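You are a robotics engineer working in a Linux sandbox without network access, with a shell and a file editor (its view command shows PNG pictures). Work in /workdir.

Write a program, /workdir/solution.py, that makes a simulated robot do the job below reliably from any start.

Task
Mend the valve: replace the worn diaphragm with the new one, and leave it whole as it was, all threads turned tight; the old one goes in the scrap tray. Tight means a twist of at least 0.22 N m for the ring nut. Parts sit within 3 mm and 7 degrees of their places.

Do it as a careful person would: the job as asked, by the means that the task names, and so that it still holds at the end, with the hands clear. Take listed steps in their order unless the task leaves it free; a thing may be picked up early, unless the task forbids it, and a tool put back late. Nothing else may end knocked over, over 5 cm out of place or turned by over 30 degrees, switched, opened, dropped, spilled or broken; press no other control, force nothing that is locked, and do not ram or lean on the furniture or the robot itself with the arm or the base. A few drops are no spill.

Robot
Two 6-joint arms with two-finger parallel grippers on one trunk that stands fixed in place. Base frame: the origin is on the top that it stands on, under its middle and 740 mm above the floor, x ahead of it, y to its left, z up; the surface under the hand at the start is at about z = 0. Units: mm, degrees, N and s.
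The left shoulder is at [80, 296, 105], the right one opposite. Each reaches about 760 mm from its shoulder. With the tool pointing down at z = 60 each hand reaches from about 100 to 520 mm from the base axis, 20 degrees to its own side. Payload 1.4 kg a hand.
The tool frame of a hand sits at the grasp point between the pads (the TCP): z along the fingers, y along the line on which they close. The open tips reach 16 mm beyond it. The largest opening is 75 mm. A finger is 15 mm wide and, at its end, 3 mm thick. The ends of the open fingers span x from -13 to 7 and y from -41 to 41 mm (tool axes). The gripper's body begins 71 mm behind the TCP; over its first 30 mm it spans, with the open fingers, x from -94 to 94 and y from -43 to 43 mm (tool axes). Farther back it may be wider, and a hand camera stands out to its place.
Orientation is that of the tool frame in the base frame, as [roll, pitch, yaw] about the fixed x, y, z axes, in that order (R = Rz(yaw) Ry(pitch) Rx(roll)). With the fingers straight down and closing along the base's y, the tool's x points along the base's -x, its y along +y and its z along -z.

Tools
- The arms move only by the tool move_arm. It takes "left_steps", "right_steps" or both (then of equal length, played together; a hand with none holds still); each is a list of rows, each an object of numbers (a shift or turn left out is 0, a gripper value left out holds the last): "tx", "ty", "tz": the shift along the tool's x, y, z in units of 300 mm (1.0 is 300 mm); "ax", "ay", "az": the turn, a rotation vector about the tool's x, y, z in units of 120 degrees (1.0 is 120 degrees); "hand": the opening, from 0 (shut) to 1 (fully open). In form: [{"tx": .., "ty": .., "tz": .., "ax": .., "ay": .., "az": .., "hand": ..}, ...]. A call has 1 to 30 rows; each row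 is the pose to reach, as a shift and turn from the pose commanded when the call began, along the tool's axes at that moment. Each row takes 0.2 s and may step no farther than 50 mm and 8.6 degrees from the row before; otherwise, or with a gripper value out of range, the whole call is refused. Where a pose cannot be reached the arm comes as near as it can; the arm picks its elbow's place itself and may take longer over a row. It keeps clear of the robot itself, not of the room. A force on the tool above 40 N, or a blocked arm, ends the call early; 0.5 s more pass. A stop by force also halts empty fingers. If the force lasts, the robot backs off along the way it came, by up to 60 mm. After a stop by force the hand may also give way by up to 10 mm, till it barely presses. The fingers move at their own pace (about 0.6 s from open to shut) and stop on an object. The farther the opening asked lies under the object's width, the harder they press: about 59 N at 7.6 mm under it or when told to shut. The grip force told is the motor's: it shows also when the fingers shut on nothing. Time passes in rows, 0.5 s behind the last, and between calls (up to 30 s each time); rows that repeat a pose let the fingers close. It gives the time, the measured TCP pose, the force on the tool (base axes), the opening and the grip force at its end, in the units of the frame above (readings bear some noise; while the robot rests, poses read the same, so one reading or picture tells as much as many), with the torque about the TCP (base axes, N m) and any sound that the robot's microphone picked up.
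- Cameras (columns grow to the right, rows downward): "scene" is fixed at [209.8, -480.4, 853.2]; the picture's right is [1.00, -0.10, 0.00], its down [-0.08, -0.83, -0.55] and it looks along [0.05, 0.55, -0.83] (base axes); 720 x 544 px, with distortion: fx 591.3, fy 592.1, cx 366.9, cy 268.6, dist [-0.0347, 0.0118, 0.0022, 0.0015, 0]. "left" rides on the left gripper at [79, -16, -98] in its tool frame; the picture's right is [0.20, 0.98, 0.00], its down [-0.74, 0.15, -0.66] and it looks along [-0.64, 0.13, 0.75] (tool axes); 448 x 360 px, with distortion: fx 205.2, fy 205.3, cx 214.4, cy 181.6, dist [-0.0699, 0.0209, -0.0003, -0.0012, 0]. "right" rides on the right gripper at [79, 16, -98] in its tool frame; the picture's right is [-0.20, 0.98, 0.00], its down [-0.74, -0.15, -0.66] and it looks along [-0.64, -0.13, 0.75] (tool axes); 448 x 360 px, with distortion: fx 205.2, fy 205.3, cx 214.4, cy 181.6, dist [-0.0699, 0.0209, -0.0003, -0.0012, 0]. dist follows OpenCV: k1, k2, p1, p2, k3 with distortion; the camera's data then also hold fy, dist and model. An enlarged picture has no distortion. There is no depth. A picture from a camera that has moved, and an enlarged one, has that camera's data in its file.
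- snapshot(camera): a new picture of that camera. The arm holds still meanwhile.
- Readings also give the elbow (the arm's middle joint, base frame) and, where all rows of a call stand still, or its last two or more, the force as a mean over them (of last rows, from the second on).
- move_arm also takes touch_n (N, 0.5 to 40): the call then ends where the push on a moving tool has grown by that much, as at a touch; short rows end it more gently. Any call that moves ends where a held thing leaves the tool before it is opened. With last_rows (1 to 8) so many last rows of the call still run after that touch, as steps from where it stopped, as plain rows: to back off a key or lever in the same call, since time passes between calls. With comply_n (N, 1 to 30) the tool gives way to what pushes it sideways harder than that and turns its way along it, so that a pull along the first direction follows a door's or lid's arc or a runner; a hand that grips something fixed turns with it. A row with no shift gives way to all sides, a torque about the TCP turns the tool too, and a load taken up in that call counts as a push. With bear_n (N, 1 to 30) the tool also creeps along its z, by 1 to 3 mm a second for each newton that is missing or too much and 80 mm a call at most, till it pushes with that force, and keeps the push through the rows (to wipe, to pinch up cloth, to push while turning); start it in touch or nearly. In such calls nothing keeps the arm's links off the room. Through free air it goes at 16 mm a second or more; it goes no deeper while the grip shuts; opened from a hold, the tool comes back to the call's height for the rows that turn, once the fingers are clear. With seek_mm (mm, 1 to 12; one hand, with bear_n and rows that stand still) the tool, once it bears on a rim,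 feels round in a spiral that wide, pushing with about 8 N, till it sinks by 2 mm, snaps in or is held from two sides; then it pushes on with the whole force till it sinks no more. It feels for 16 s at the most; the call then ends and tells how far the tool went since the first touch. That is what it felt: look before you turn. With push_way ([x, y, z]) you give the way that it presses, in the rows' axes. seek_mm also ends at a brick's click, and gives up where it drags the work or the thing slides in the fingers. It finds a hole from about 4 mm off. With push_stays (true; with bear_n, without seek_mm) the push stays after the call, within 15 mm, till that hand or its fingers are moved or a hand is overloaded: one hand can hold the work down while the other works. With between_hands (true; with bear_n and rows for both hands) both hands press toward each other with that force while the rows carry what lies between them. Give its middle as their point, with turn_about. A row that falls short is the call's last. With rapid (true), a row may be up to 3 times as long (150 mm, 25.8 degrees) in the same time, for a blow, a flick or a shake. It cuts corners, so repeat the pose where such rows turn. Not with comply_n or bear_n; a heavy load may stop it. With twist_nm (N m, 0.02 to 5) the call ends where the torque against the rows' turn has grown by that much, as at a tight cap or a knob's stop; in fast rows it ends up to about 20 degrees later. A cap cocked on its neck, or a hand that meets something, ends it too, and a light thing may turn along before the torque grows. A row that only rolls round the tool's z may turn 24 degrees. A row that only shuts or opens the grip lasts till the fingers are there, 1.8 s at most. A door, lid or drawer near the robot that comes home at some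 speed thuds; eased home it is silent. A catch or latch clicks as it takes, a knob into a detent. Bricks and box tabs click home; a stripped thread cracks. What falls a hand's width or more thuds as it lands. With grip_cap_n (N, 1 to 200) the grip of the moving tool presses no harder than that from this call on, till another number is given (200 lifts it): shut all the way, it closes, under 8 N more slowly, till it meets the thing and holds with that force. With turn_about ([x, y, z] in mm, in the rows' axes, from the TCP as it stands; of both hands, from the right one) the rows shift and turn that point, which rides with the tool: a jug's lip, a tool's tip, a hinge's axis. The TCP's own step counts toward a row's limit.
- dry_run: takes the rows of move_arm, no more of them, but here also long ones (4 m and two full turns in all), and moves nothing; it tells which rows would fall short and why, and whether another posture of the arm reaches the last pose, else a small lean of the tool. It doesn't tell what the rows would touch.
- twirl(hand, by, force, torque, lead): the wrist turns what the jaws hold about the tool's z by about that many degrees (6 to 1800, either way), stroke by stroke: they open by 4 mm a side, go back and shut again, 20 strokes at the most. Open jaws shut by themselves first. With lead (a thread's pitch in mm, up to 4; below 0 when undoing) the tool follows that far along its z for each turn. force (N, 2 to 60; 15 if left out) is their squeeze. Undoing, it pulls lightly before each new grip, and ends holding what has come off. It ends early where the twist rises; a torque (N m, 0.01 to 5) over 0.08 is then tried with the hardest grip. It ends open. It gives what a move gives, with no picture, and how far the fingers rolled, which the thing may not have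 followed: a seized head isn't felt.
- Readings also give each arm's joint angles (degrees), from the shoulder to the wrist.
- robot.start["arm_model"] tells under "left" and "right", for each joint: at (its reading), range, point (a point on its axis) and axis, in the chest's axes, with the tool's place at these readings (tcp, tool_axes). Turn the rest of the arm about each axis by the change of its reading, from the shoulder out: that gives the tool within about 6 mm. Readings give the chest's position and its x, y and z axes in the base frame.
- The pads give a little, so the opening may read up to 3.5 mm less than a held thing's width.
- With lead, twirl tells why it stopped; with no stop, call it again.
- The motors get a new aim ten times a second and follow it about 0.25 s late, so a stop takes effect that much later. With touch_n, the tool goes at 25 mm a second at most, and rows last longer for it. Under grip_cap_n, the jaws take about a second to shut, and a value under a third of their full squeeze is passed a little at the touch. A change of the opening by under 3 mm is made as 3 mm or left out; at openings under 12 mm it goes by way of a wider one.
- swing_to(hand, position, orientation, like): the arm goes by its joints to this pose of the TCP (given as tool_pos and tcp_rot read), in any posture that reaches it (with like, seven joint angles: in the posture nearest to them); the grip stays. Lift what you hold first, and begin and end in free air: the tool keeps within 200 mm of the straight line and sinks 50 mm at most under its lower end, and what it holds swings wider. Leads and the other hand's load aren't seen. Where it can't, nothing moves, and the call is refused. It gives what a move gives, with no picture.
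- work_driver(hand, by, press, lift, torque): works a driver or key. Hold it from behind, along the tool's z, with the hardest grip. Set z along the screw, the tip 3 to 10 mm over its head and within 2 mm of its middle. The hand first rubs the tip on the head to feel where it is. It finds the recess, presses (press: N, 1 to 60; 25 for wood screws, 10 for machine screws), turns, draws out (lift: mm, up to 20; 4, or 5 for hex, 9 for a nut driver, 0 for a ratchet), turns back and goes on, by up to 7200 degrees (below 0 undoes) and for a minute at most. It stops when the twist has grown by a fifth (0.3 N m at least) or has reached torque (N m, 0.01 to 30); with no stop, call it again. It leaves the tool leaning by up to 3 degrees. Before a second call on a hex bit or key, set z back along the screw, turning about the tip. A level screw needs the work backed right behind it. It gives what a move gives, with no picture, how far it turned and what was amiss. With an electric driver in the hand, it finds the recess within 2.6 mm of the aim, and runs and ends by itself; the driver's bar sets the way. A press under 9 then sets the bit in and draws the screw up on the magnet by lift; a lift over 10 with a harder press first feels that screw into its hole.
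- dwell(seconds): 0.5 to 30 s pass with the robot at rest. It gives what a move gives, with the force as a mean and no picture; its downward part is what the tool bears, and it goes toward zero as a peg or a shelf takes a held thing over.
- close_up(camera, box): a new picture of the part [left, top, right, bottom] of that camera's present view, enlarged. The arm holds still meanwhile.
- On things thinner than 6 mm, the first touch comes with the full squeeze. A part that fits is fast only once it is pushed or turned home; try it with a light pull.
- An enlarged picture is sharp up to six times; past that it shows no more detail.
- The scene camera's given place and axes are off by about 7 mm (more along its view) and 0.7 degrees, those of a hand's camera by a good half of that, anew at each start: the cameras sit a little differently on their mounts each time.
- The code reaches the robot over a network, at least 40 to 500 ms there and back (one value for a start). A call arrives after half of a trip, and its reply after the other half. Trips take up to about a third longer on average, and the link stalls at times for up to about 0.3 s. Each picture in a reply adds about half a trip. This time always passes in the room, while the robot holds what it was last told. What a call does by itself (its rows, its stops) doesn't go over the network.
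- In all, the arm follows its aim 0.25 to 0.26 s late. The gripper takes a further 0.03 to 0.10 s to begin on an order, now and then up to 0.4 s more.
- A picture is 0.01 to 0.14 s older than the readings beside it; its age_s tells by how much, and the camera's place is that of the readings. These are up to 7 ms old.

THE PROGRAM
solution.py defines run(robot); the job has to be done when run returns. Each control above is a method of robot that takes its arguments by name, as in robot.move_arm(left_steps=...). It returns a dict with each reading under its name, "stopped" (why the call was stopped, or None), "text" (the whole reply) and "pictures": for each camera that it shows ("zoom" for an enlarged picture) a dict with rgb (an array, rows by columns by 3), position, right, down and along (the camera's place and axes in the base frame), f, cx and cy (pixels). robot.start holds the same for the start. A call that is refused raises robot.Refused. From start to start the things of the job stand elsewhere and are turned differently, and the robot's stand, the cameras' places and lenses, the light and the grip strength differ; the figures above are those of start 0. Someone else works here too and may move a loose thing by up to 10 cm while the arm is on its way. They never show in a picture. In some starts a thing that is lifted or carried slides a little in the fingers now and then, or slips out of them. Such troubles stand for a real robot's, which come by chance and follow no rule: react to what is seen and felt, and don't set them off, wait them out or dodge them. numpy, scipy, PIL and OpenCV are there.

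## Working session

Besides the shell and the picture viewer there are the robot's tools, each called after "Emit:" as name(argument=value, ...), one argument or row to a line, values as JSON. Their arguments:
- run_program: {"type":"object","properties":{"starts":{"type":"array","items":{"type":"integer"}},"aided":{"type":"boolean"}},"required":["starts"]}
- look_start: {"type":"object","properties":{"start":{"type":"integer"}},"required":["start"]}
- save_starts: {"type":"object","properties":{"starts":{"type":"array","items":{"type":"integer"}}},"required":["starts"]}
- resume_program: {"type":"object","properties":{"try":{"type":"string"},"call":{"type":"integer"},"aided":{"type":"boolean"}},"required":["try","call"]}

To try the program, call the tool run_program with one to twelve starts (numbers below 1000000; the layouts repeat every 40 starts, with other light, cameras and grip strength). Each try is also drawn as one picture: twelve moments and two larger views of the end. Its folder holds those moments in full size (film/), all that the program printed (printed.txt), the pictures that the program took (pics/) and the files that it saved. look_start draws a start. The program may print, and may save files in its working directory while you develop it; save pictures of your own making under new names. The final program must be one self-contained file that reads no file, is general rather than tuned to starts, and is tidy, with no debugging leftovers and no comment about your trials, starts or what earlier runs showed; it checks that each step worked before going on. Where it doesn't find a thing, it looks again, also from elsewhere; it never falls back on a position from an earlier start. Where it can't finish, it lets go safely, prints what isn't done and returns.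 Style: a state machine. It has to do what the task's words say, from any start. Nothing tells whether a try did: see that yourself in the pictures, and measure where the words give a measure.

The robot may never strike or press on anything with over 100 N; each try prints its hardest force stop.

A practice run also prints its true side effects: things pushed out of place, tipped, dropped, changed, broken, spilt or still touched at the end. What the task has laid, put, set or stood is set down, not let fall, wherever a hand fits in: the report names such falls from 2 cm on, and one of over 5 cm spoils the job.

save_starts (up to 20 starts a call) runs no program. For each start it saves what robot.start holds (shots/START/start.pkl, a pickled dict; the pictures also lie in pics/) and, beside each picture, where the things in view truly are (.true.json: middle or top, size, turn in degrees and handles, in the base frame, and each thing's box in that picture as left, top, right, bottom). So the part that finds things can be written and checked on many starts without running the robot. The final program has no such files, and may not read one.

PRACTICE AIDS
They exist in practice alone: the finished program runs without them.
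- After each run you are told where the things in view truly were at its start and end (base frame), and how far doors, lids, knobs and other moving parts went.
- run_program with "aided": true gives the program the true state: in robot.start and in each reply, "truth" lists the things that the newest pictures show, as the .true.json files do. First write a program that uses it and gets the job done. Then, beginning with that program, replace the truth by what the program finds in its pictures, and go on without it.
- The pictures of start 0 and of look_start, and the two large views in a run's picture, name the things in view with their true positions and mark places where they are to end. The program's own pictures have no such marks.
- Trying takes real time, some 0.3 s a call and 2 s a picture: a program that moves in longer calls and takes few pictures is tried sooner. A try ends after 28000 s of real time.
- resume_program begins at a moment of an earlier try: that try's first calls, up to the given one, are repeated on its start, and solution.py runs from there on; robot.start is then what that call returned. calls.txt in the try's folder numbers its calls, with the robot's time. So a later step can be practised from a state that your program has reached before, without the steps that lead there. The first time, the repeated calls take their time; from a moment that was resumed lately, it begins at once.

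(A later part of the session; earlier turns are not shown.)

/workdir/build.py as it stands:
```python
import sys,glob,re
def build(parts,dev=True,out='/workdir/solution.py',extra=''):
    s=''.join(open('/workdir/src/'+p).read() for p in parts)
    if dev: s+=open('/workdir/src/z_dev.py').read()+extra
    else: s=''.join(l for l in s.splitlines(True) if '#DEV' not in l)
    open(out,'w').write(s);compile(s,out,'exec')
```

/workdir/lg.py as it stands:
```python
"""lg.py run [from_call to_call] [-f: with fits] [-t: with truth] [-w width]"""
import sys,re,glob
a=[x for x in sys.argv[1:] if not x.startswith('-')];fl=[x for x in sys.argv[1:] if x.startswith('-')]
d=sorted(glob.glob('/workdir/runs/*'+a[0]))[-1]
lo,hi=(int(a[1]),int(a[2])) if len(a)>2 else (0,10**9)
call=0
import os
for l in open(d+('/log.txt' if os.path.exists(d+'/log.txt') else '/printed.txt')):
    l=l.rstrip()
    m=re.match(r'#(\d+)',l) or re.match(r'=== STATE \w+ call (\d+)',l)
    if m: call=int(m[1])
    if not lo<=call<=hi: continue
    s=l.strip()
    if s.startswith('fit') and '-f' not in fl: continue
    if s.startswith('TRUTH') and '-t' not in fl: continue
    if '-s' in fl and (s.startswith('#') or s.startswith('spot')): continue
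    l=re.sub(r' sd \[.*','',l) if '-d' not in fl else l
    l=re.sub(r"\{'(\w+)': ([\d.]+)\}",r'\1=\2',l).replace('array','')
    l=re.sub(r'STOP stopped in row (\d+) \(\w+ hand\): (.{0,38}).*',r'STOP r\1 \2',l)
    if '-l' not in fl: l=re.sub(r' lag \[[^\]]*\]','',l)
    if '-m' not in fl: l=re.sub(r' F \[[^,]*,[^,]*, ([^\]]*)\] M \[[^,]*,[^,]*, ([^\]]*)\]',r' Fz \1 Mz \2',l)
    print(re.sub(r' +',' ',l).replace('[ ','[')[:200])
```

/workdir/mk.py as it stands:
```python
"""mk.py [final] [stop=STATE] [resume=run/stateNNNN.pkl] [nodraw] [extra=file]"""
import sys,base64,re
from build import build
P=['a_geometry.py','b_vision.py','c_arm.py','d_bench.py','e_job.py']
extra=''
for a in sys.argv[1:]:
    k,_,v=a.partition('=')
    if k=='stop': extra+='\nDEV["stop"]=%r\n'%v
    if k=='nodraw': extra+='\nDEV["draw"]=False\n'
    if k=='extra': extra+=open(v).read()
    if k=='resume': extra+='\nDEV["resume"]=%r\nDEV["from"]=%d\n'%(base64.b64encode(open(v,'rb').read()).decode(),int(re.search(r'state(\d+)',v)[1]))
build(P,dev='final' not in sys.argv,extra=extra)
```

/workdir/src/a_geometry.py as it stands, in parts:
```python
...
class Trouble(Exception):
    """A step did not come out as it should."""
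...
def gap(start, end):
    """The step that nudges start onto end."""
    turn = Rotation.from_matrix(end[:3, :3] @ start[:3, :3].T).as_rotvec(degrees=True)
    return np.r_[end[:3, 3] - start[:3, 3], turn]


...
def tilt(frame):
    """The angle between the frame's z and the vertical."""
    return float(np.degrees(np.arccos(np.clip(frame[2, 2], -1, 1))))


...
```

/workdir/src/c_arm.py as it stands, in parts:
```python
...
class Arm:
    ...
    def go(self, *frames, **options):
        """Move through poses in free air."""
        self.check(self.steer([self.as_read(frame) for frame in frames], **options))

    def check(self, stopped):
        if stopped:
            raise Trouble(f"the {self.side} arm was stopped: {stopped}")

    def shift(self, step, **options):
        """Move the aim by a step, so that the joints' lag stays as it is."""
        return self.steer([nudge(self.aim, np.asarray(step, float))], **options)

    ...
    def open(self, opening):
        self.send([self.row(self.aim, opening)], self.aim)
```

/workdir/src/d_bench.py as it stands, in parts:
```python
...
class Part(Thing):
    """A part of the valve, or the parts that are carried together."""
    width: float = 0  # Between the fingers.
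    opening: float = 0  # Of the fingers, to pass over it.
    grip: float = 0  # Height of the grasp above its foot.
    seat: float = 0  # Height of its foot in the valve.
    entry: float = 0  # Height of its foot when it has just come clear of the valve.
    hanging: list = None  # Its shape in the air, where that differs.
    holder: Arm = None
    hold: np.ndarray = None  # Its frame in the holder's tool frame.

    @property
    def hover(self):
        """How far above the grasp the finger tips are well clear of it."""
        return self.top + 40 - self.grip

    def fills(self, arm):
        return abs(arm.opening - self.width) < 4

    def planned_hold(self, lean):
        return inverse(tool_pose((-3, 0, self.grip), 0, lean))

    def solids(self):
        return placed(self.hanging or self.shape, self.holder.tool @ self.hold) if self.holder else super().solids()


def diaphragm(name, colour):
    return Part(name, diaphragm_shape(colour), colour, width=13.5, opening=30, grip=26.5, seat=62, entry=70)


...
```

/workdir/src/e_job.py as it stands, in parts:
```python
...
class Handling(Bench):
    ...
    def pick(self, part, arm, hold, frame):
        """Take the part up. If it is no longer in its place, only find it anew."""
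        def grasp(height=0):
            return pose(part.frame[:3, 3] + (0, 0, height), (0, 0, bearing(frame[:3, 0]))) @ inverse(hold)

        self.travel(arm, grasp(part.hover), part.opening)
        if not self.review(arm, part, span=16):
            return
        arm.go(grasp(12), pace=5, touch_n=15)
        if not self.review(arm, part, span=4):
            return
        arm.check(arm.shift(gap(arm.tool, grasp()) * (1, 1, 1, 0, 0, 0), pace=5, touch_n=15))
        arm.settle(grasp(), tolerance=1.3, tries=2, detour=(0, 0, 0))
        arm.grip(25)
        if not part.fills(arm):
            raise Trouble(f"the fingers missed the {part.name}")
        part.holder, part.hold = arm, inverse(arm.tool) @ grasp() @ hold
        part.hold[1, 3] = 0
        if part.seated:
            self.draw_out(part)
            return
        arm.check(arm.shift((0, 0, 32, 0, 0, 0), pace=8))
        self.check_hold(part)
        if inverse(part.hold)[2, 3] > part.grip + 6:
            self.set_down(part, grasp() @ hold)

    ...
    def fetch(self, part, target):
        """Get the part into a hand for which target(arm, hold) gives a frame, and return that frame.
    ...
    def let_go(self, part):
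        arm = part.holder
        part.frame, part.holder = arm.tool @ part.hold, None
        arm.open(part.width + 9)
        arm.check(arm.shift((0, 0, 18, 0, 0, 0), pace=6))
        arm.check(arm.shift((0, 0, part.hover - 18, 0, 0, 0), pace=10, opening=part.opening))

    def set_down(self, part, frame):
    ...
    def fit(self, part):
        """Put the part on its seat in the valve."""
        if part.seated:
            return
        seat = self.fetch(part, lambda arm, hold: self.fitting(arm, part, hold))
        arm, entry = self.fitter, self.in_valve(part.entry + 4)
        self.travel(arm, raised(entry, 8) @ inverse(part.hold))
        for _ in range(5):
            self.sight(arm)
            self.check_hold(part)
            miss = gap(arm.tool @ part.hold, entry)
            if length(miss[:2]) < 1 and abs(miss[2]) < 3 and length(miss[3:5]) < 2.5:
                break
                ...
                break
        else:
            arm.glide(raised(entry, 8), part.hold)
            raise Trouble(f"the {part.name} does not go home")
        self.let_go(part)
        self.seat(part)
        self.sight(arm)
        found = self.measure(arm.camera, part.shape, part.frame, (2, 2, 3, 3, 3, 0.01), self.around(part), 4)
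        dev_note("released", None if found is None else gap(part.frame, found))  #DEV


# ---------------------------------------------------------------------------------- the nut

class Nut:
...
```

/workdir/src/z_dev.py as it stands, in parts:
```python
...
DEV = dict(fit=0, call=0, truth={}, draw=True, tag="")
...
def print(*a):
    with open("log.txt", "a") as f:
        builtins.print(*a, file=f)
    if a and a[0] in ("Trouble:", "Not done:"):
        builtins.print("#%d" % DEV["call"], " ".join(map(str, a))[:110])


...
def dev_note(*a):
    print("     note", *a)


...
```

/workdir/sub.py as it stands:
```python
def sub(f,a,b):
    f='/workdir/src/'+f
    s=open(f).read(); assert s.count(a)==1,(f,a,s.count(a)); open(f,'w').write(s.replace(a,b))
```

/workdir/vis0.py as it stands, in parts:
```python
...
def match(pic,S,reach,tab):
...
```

```bash
cd /workdir && cat > ed4.py <<'E'
from sub import sub
sub('e_job.py','''        arm.open(part.width + 9)
        arm.check(arm.shift((0, 0, 18, 0, 0, 0), pace=6))
        arm.check(arm.shift((0, 0, part.hover - 18, 0, 0, 0), pace=10, opening=part.opening))
''','''        arm.open(part.width + part.slack)
        arm.check(arm.shift((0, 0, part.hover + 8, 0, 0, 0), pace=8))
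''')
sub('d_bench.py','''    opening: float = 0  # Of the fingers, to pass over it.
''','''    opening: float = 0  # Of the fingers, to pass over it.
    slack: float = 16  # By how much the fingers open to let it go.
''')
sub('d_bench.py','''colour, width=13.5, opening=30, grip=26.5, seat=62, entry=70)''','''colour, width=13.5, opening=30, slack=9, grip=27, seat=62, entry=70)''')
sub('e_job.py','''        if part.seated:
            return
        seat = self.fetch(''','''        seat = self.fetch(''')
sub('e_job.py','''        dev_note("released", None if found is None else gap(part.frame, found))  #DEV
''','''        dev_note("released", None if found is None else gap(part.frame, found))  #DEV
        if found is not None and (found[2, 3] > part.seat + 4 or tilt(found) > 7):
            part.frame = found
            raise Trouble(f"the {part.name} sits askew")
''')
E
python3 ed4.py && python3 mk.py && cat > scan.py <<'E'
import sys,re,glob,os,numpy as np
for r in sorted(glob.glob('/workdir/runs/'+sys.argv[1]+'*')):
    out=[];call=0;pos={};rises=[];last=''
    for l in open(r+'/log.txt'):
        m=re.match(r'#(\d+)',l)
        if m: call=m[1]
        if 'note hold' in l:
            a,b=re.findall(r'\[([^\]]*)\]',l);a=list(map(float,a.split()));b=list(map(float,b.split()))
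            if max(map(abs,b[1:3]))>1.8 or abs(b[0])>3.5 or max(map(abs,b[3:]))>4 or max(a)<0.7: out.append(f'#{call} hold {max(a)} {b[:5]}')
        if 'note released None' in l: out.append(f'#{call} released unseen')
        if 'note stands' in l and abs(float(re.findall(r'\[([^\]]*)\]',l)[0].split()[2]))>4: out.append(f'#{call} '+l.strip()[5:40])
        if l.startswith('Trouble'): out.append(f'#{call} '+l[9:70].strip())
        if l.startswith('Done') or l.startswith('Not done'): last=l.strip()[:40]
        m=re.match(r'\s+TRUTH (.*?) \(\[(.*?)\], (\d+)\)',l)
        if m:
            p=np.array(eval(m[2]));n=m[1]
            if n in('scrap tray','leaflet') and n in pos and np.linalg.norm(p-pos[n])>1.5: out.append(f'#{call} {n} moved {p-pos[n]}')
            if n in pos and p[2]<40 and pos[n][2]==p[2] and np.linalg.norm(p-pos[n])>9 and n not in('scrap tray','leaflet'): out.append(f'#{call} {n} moved {p-pos[n]}')
            if int(m[3])>12: out.append(f'#{call} {n} tilt {m[3]}')
            pos[n]=p
    print(os.path.basename(r),'|',last,'|','; '.join(out)[:420])
E
```

```text
(no output)
```

Emit:
run_program(
  starts=[120,121,122,123,125,126,127,129,131,133,134,135],
  aided=true,
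)

```text
start 120: the program ran to its end; ended at 533 s after 324 calls; force stops 0; side effects: none; picture: runs/025_start120/film.png
truly, at the start (base frame, mm): new diaphragm middle [318.0, 217.0, 13.0], turned -49.0 degrees; air cylinder middle [310.0, 100.0, 107.0], turned -90.0 degrees; ring nut middle [310.0, 100.0, 72.0], turned -90.0 degrees; scrap tray top [370.0, -230.0, 4.0], turned -90.0 degrees; scrap tray middle [370.0, -230.0, 16.0], turned -90.0 degrees; leaflet middle [528.0, 212.0, 133.0], turned -71.0 degrees
truly, at the end (base frame, mm): air cylinder middle [310.0, 99.0, 107.0], turned -90.0 degrees; ring nut middle [310.0, 100.0, 72.0], turned -60.0 degrees; worn diaphragm middle [371.0, -229.0, 17.0], turned 172.0 degrees; scrap tray top [370.0, -230.0, 4.0], turned -90.0 degrees; scrap tray middle [370.0, -230.0, 16.0], turned -90.0 degrees; leaflet middle [528.0, 212.0, 133.0], turned -71.0 degrees

start 121: the program ran to its end; ended at 460 s after 303 calls; force stops 0; side effects: none; picture: runs/025_start121/film.png
truly, at the start (base frame, mm): new diaphragm middle [240.0, -72.0, 13.0], turned -49.0 degrees; air cylinder middle [310.0, 100.0, 107.0], turned -90.0 degrees; ring nut middle [310.0, 100.0, 72.0], turned -90.0 degrees; scrap tray middle [309.0, -184.0, 16.0], turned -15.0 degrees; leaflet middle [638.0, -16.0, 133.0], turned -103.0 degrees
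truly, at the end (base frame, mm): air cylinder middle [310.0, 99.0, 107.0], turned -86.0 degrees; ring nut middle [310.0, 100.0, 72.0], turned -56.0 degrees; worn diaphragm middle [307.0, -186.0, 17.0], turned -114.0 degrees; scrap tray top [309.0, -184.0, 4.0], turned -15.0 degrees; scrap tray middle [309.0, -184.0, 16.0], turned -15.0 degrees

start 122: the program ran to its end; ended at 188 s after 99 calls; force stops 0; side effects: none; picture: runs/025_start122/film.png
truly, at the start (base frame, mm): new diaphragm middle [424.0, -264.0, 13.0], turned 122.0 degrees; air cylinder middle [310.0, -150.0, 107.0], turned -90.0 degrees; ring nut middle [310.0, -150.0, 72.0], turned -90.0 degrees; scrap tray top [370.0, -480.0, 4.0], turned -90.0 degrees; scrap tray middle [370.0, -480.0, 16.0], turned -90.0 degrees; leaflet middle [617.0, -185.0, 133.0], turned -86.0 degrees
truly, at the end (base frame, mm): new diaphragm middle [424.0, -264.0, 13.0], turned 122.0 degrees; air cylinder middle [310.0, -150.0, 107.0], turned -92.0 degrees; ring nut middle [310.0, -150.0, 74.0], turned -13.0 degrees; leaflet middle [617.0, -185.0, 133.0], turned -86.0 degrees; scrap tray middle [370.0, -480.0, 16.0], turned -90.0 degrees
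#64 Trouble: the fingers missed the nut
#81 Trouble: the fingers missed the nut
#98 Trouble: the fingers missed the nut
#99 Not done: ring nut undone; air cylinder taken off; piston and spring taken out; worn diaphragm in the scrap tr

start 123: the program ran to its end; ended at 594 s after 314 calls; force stops 0; side effects: none; picture: runs/025_start123/film.png
truly, at the start (base frame, mm): new diaphragm middle [217.0, -481.0, 13.0], turned -56.0 degrees; air cylinder middle [260.0, -200.0, 107.0], turned -90.0 degrees; ring nut middle [260.0, -200.0, 72.0], turned -90.0 degrees; scrap tray top [303.0, -357.0, 4.0], turned 147.0 degrees; scrap tray middle [303.0, -357.0, 16.0], turned 147.0 degrees; leaflet middle [537.0, -268.0, 133.0], turned -90.0 degrees
truly, at the end (base frame, mm): air cylinder middle [261.0, -200.0, 107.0], turned -93.0 degrees; ring nut middle [260.0, -200.0, 72.0], turned -85.0 degrees; worn diaphragm middle [304.0, -358.0, 17.0], turned -129.0 degrees; scrap tray top [303.0, -357.0, 4.0], turned 147.0 degrees; scrap tray middle [303.0, -357.0, 16.0], turned 147.0 degrees; leaflet middle [537.0, -268.0, 133.0], turned -90.0 degrees

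start 125: the program ran to its end; ended at 449 s after 306 calls; force stops 0; side effects: none; picture: runs/025_start125/film.png
truly, at the start (base frame, mm): new diaphragm middle [291.0, -360.0, 13.0], turned -79.0 degrees; air cylinder middle [310.0, -150.0, 107.0], turned -90.0 degrees; ring nut middle [310.0, -150.0, 72.0], turned -90.0 degrees; scrap tray top [370.0, -480.0, 4.0], turned -90.0 degrees; leaflet middle [519.0, -116.0, 133.0], turned -84.0 degrees; scrap tray middle [370.0, -480.0, 16.0], turned -90.0 degrees
truly, at the end (base frame, mm): air cylinder middle [309.0, -150.0, 107.0], turned -91.0 degrees; ring nut middle [310.0, -150.0, 72.0], turned -61.0 degrees; worn diaphragm middle [370.0, -483.0, 17.0], turned -151.0 degrees; scrap tray top [370.0, -480.0, 4.0], turned -90.0 degrees; scrap tray middle [370.0, -480.0, 16.0], turned -90.0 degrees

start 126: the program ran to its end; ended at 433 s after 298 calls; force stops 0; side effects: none; picture: runs/025_start126/film.png
truly, at the start (base frame, mm): new diaphragm middle [173.0, -31.0, 13.0], turned -64.0 degrees; air cylinder middle [160.0, -150.0, 107.0], turned -90.0 degrees; ring nut middle [160.0, -150.0, 72.0], turned -90.0 degrees; scrap tray top [220.0, -480.0, 4.0], turned -90.0 degrees; leaflet middle [448.0, -116.0, 133.0], turned -102.0 degrees; scrap tray middle [220.0, -480.0, 16.0], turned -90.0 degrees
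truly, at the end (base frame, mm): air cylinder middle [159.0, -150.0, 107.0], turned -90.0 degrees; ring nut middle [160.0, -150.0, 72.0], turned -65.0 degrees; worn diaphragm middle [218.0, -482.0, 17.0], turned 164.0 degrees; scrap tray top [220.0, -480.0, 4.0], turned -90.0 degrees; scrap tray middle [220.0, -480.0, 16.0], turned -90.0 degrees

start 127: the program ran to its end; ended at 606 s after 327 calls; force stops 0; side effects: none; picture: runs/025_start127/film.png
truly, at the start (base frame, mm): new diaphragm middle [97.0, 130.0, 13.0], turned 10.0 degrees; air cylinder middle [310.0, 200.0, 107.0], turned -90.0 degrees; ring nut middle [310.0, 200.0, 72.0], turned -90.0 degrees; scrap tray top [370.0, -130.0, 4.0], turned -90.0 degrees; scrap tray middle [370.0, -130.0, 16.0], turned -90.0 degrees; leaflet middle [610.0, 89.0, 133.0], turned -95.0 degrees
truly, at the end (base frame, mm): air cylinder middle [310.0, 200.0, 107.0], turned -99.0 degrees; ring nut middle [310.0, 200.0, 72.0], turned -20.0 degrees; worn diaphragm middle [370.0, -131.0, 17.0], turned -123.0 degrees; scrap tray top [370.0, -130.0, 4.0], turned -90.0 degrees; scrap tray middle [370.0, -130.0, 16.0], turned -90.0 degrees
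#63 Trouble: the fingers missed the nut

start 129: the program ran to its end; ended at 467 s after 303 calls; force stops 0; side effects: none; picture: runs/025_start129/film.png
truly, at the start (base frame, mm): new diaphragm middle [285.0, -277.0, 13.0], turned 99.0 degrees; air cylinder middle [210.0, -100.0, 107.0], turned -90.0 degrees; ring nut middle [210.0, -100.0, 72.0], turned -90.0 degrees; scrap tray top [270.0, -430.0, 4.0], turned -90.0 degrees; scrap tray middle [270.0, -430.0, 16.0], turned -90.0 degrees; leaflet middle [509.0, -42.0, 133.0], turned -72.0 degrees
truly, at the end (base frame, mm): air cylinder middle [211.0, -100.0, 107.0], turned -93.0 degrees; ring nut middle [210.0, -100.0, 72.0], turned -67.0 degrees; worn diaphragm middle [271.0, -431.0, 17.0], turned -176.0 degrees; scrap tray top [270.0, -430.0, 4.0], turned -90.0 degrees; scrap tray middle [270.0, -430.0, 16.0], turned -90.0 degrees

start 131: the program ran to its end; ended at 518 s after 326 calls; force stops 0; side effects: none; picture: runs/025_start131/film.png
truly, at the start (base frame, mm): new diaphragm middle [242.0, 14.0, 13.0], turned 103.0 degrees; air cylinder middle [310.0, 100.0, 107.0], turned -90.0 degrees; ring nut middle [310.0, 100.0, 72.0], turned -90.0 degrees; scrap tray top [346.0, -145.0, 4.0], turned -135.0 degrees; leaflet middle [486.0, 184.0, 133.0], turned -89.0 degrees; scrap tray middle [346.0, -145.0, 16.0], turned -135.0 degrees
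truly, at the end (base frame, mm): air cylinder middle [311.0, 100.0, 107.0], turned -129.0 degrees; ring nut middle [310.0, 100.0, 72.0], turned 22.0 degrees; scrap tray middle [346.0, -145.0, 16.0], turned -135.0 degrees; leaflet middle [486.0, 184.0, 133.0], turned -89.0 degrees
#195 Trouble: the left arm was stopped: stopped in row 8 (left hand): the held thing left the tool; the commanded p

start 133: the program ran to its end; ended at 121 s after 79 calls; force stops 0; side effects: none; picture: runs/025_start133/film.png
truly, at the start (base frame, mm): new diaphragm middle [190.0, -147.0, 13.0], turned 153.0 degrees; air cylinder middle [310.0, -200.0, 107.0], turned -90.0 degrees; ring nut middle [310.0, -200.0, 72.0], turned -90.0 degrees; scrap tray top [255.0, -334.0, 4.0], turned 151.0 degrees; leaflet middle [543.0, -218.0, 133.0], turned -70.0 degrees; scrap tray middle [255.0, -334.0, 16.0], turned 151.0 degrees
truly, at the end (base frame, mm): new diaphragm middle [190.0, -147.0, 13.0], turned 153.0 degrees; air cylinder middle [311.0, -200.0, 107.0], turned -92.0 degrees; ring nut middle [310.0, -200.0, 72.0], turned -90.0 degrees; scrap tray top [255.0, -334.0, 4.0], turned 151.0 degrees; scrap tray middle [255.0, -334.0, 16.0], turned 151.0 degrees; leaflet middle [543.0, -218.0, 133.0], turned -70.0 degrees
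#43 Trouble: the fingers missed the nut
#61 Trouble: the fingers missed the nut
#78 Trouble: the fingers missed the nut
#79 Not done: ring nut undone; air cylinder taken off; piston and spring taken out; worn diaphragm in the scrap tr

start 134: the program ran to its end; ended at 435 s after 300 calls; force stops 0; side effects: none; picture: runs/025_start134/film.png
truly, at the start (base frame, mm): new diaphragm middle [139.0, -24.0, 13.0], turned 77.0 degrees; air cylinder middle [310.0, 100.0, 107.0], turned -90.0 degrees; ring nut middle [310.0, 100.0, 72.0], turned -90.0 degrees; scrap tray top [372.0, -62.0, 4.0], turned -97.0 degrees; leaflet middle [584.0, 187.0, 133.0], turned -80.0 degrees; scrap tray middle [372.0, -62.0, 16.0], turned -97.0 degrees
truly, at the end (base frame, mm): air cylinder middle [310.0, 99.0, 107.0], turned -97.0 degrees; ring nut middle [310.0, 100.0, 72.0], turned 152.0 degrees; worn diaphragm middle [369.0, -65.0, 17.0], turned -101.0 degrees; scrap tray top [372.0, -62.0, 4.0], turned -97.0 degrees

start 135: the program ran to its end; ended at 139 s after 86 calls; force stops 0; side effects: none; picture: runs/025_start135/film.png
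truly, at the start (base frame, mm): new diaphragm middle [214.0, -334.0, 13.0], turned 165.0 degrees; air cylinder middle [260.0, -200.0, 107.0], turned -90.0 degrees; ring nut middle [260.0, -200.0, 72.0], turned -90.0 degrees; scrap tray top [347.0, -311.0, 4.0], turned 116.0 degrees; scrap tray middle [347.0, -311.0, 16.0], turned 116.0 degrees; leaflet middle [537.0, -104.0, 133.0], turned -90.0 degrees
truly, at the end (base frame, mm): new diaphragm middle [214.0, -334.0, 13.0], turned 165.0 degrees; air cylinder middle [260.0, -200.0, 107.0], turned -90.0 degrees; ring nut middle [260.0, -200.0, 72.0], turned -90.0 degrees; scrap tray top [347.0, -311.0, 4.0], turned 116.0 degrees; scrap tray middle [347.0, -311.0, 16.0], turned 116.0 degrees; leaflet middle [537.0, -104.0, 133.0], turned -90.0 degrees
#49 Trouble: the fingers missed the nut
#67 Trouble: the fingers missed the nut
#85 Trouble: the fingers missed the nut
#86 Not done: ring nut undone; air cylinder taken off; piston and spring taken out; worn diaphragm in the scrap tr
```

```bash
cd /workdir; python3 scan.py 025; python3 lg.py 025_start133 30 43 -t -l -m -f | cut -c1-190; python3 lg.py 025_start135 38 49 -t -l -m | cut -c1-190
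```

```text
025_start120 | Done: hands clear | 
025_start121 | Done: hands clear | 
025_start122 | Not done: ring nut undone; air cylinder  | #64 the fingers missed the nut; #81 the fingers missed the nut; #98 the fingers missed the nut
025_start123 | Done: hands clear | 
025_start125 | Done: hands clear | 
025_start126 | Done: hands clear | #136 stands [-0.07  3.26  6.29  0.14 -0.
025_start127 | Done: hands clear | #63 the fingers missed the nut
025_start129 | Done: hands clear | 
025_start131 | Done: hands clear | #195 the left arm was stopped: stopped in row 8 (left hand): the h; #209 hold 0.74 [-0.27, -0.07, -3.05, -0.1, -0.28]
025_start133 | Not done: ring nut undone; air cylinder  | #43 the fingers missed the nut; #61 the fingers missed the nut; #78 the fingers missed the nut
025_start134 | Done: hands clear | 
025_start135 | Not done: ring nut undone; air cylinder  | #49 the fingers missed the nut; #67 the fingers missed the nut; #85 the fingers missed the nut
#30 [54] r go<straddled<__enter__ n14 touch_n=15: at [310.5 -199.2 119. ] lag [-0.2 -1.9 -4. -0.3 0.7 0.3] F [1.7, -0.1, 2.3] M [0.0, 0.06, -0.04] w 74.9 g 0.0
 fit 37 measure n 322 inl 0.82 x [-0.61 -0. -1.64 -0.8 -0.28 -0.52]
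#32 [56] r settle<straddled<__enter__ n1 : at [310.2 -201.1 113.6] lag [-0.2 -1.1 -1.3 -0.2 0.4 0.3] F [1.1, -0.3, 1.0] M [-0.01, 0.06, -0.02] w 74.9 g 0.1
#33 [57] r shift<glide<straddled n4 touch_n=15: at [310.1 -200.8 101. ] lag [-0.1 -1.4 -2. -0.2 0.5 0.3] F [1.6, -0.9, -0.2] M [0.0, 0.0, -0.04] w 74.9 g 0.0
#34 [59] r shift<glide<straddled n4 touch_n=15: at [309.8 -200.7 88. ] lag [0.4 -1.7 -3. -0.3 0.6 0.3] F [-0.2, 0.2, 1.8] M [-0.02, 0.01, 0.01] w 74.9 g 0.2
 fit 38 measure n 305 inl 0.85 x [-0.67 -0.23 -0.24 -0.06 0.01 -0.13]
 fit 39 measure n 304 inl 0.86 x [0.04 0.03 0.04 -0.03 0.02 0. ]
 fit 40 measure n 145 inl 0.82 x [-0.17 0.04 -2.67 -0.19 0.03 -0. ]
 note nut [310.05 -201.16 63.33] 0.19348636067520772
#38 [61] r roll<release<grip n6 : at [310.9 -201.4 82.9] lag [-0.3 -0.7 2.7 0.2 -0.4 -0.7] F [3.0, 1.0, 1.6] M [-0.03, 0.07, 0.03] w 74.9 g 0.1
 TRUTH air cylinder ([311.0, -200.0, 107.0], 1) -92.0
#39 [67] r grip<grip<undo n1 grip_cap_n=40: at [310.8 -202. 82.8] lag [-0.2 -0.1 2.8 0.6 1.1 -2.2] F [-5.9, -1.0, -3.0] M [0.45, -2.56, -0.1] w 64.1 g 39.3
 TRUTH air cylinder ([311.0, -200.0, 107.0], 0) -92.0
#40 [68] r open<release<straddled n1 : at [308.6 -202.5 82.4] lag [2. 0.4 3.2 0.2 -0.5 0.8] F [-3.0, -1.0, -1.7] M [-0.05, -0.02, 0.08] w 72.0 g 0.0
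#41 [70] r go<straddled<__exit__ n4 : at [310. -201.2 110.8] lag [0.4 0.2 4.2 -0. -0.9 1.1] F [-4.8, -3.1, -3.0] M [0.05, -0.04, 0.06] w 72.0 g 0.2
#42 [72] r roll<release<straddled n6 : at [310.2 -200.8 113.3] lag [0.1 -0.2 0.5 -0.4 -0.4 1.4] F [-4.8, -1.9, -3.1] M [0.02, -0.01, -0.06] w 72.0 g 0.0
#43 [73] r go<straddled<__exit__ n6 : at [311. -200.7 178.8] lag [-0.6 -0.3 5.2 -0.1 -1.2 0.5] F [-1.6, -1.0, -3.5] M [0.05, -0.05, 0.07] w 72.0 g 0.2
Trouble: the fingers missed the nut
#38 [66] r shift<glide<straddled n4 touch_n=15: at [260.4 -195.6 101.9] lag [-2.5 0.2 -3.2 -0.3 0.4 0.2] F [0.3, -0.3, 0.4] M [-0.03, 0.03, 0.02] w 74.9 g 0.0
#39 [68] r shift<glide<straddled n4 touch_n=15: at [259.5 -195.7 86.8] lag [-1.8 0. -2.2 -0.3 0.4 0.2] F [1.3, 0.4, 1.3] M [-0.02, 0.06, 0.02] w 74.9 g 0.2
 note nut [259.15 -195.75 63.24] 0.25052059419971007
#43 [72] r roll<release<grip n6 : at [262.6 -195.5 83.6] lag [-4.3 -1.3 0.9 0. 0.4 -0.2] F [-0.4, 0.6, 0.0] M [0.04, -0.05, 0.09] w 74.9 g 0.0
#44 [72] r settle<grip<undo n1 : at [260. -195.4 83.5] lag [-3.7 -1.3 0. 0. 0.4 -0.2] F [2.8, 0.0, 0.8] M [0.01, -0.05, 0.02] w 74.9 g 0.1
 TRUTH air cylinder ([261.0, -200.0, 107.0], 1) -90.0
#45 [78] r grip<grip<undo n1 grip_cap_n=40: at [257. -196.9 82.7] lag [0.2 0.5 0.8 0.1 1.4 -1.4] F [-7.6, -0.4, -3.0] M [0.38, -2.63, -0.22] w 63.7 g 37.0
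 TRUTH air cylinder ([260.0, -200.0, 107.0], 0) -90.0
#46 [79] r open<release<straddled n1 : at [257.1 -196.7 82.8] lag [0.2 0.3 0.7 0.1 0.5 0.2] F [-2.1, 0.5, -0.5] M [-0.01, -0.07, 0.03] w 71.6 g 0.2
#47 [81] r go<straddled<__exit__ n4 : at [256.9 -196.8 112. ] lag [2.4 0.9 3. 0.2 -0.5 0.5] F [-2.0, -0.4, -1.7] M [-0.04, -0.08, 0.03] w 71.6 g 0.1
#48 [83] r roll<release<straddled n6 : at [255.6 -198.1 113.3] lag [3. 2. 1. -0.1 -1.1 1.3] F [-2.5, -2.6, -2.8] M [0.02, -0.02, -0.04] w 71.6 g 0.1
#49 [85] r go<straddled<__exit__ n6 : at [259.1 -195.7 179. ] lag [0.1 -0.2 5. 0.2 -0.8 0.3] F [0.3, -0.7, -2.3] M [0.04, -0.06, 0.02] w 71.6 g 0.0
Trouble: the fingers missed the nut
```

```bash
cd /workdir && python3 lg.py 025_start131 190 204 -t | cut -c1-140
```

```text
#191 [299] l shift<pick<fetch n4 touch_n=15: at [280.1 409.5 17.2] Fz 1.1 Mz 0.04 w 50.2 g 0.2
 TRUTH valve piston ([281.0, 415.0, 15.0], 0) -24.0
 TRUTH return spring ([280.0, 416.0, 36.0], 0) -22.0
#192 [301] l grip<pick<fetch n1 grip_cap_n=25: at [279.9 410. 17. ] Fz 2.2 Mz 0.03 w 27.4 g 24.6
 TRUTH valve piston ([275.0, 412.0, 37.0], 2) -24.0
 TRUTH return spring ([275.0, 413.0, 58.0], 2) -22.0
#193 [303] l shift<pick<fetch n4 : at [274.9 406.8 39.4] Fz -3.6 Mz 0.02 w 27.4 g 24.9
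 TRUTH valve piston ([276.0, 412.0, 38.0], 2) -24.0
 TRUTH return spring ([276.0, 413.0, 59.0], 2) -22.0
 note hold [0.25 0.88] [0.27 0.21 0.11 0.41 0.49 0. ]
 TRUTH valve piston ([294.0, 286.0, 15.0], 0) -34.0
 TRUTH return spring ([294.0, 285.0, 36.0], 0) -35.0
#195 [305] l go<cross<travel n16 : at [291.5 266.5 75.9] Fz -2.0 Mz 0.02 w 13.2 g 0.1 STOP r8 the held thing left the tool; the comm
Trouble: the left arm was stopped: stopped in row 8 (left hand): the held thing left the tool; the commanded pose is now the measured one
#197 [307] l open<recover n1 : at [291.4 266.5 75.8] Fz -0.1 Mz -0.01 w 66.3 g 0.1
#198 [309] l shift<recover n7 : at [291.2 266.4 142.4] Fz -3.5 Mz 0.0 w 66.3 g 0.0
=== STATE FIT_PISTON call 198 real 435 error [('left', ([-0.3, -6.2, -1.2, -0.1, -0. , -0. ])), ('right', ([0. , 0. , -0. , -2.5, 0.7, 0. ])
#199 [311] l go<cross<travel n4 : at [292. 267.9 105.5] Fz 0.7 Mz -0.05 w 49.5 g 0.1
#200 [312] l go<cross<travel n1 : at [292.1 267.9 93.7] Fz 1.9 Mz -0.03 w 49.5 g 0.0
#202 [316] l go<pick<fetch n13 touch_n=15: at [291.9 282.1 33.2] Fz 2.3 Mz 0.07 w 49.5 g 0.0
#204 [318] l shift<pick<fetch n4 touch_n=15: at [290.6 281.6 17.6] Fz 1.5 Mz 0.01 w 49.5 g 0.0
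 TRUTH valve piston ([294.0, 287.0, 15.0], 0) -34.0
 TRUTH return spring ([294.0, 286.0, 36.0], 0) -35.0
```

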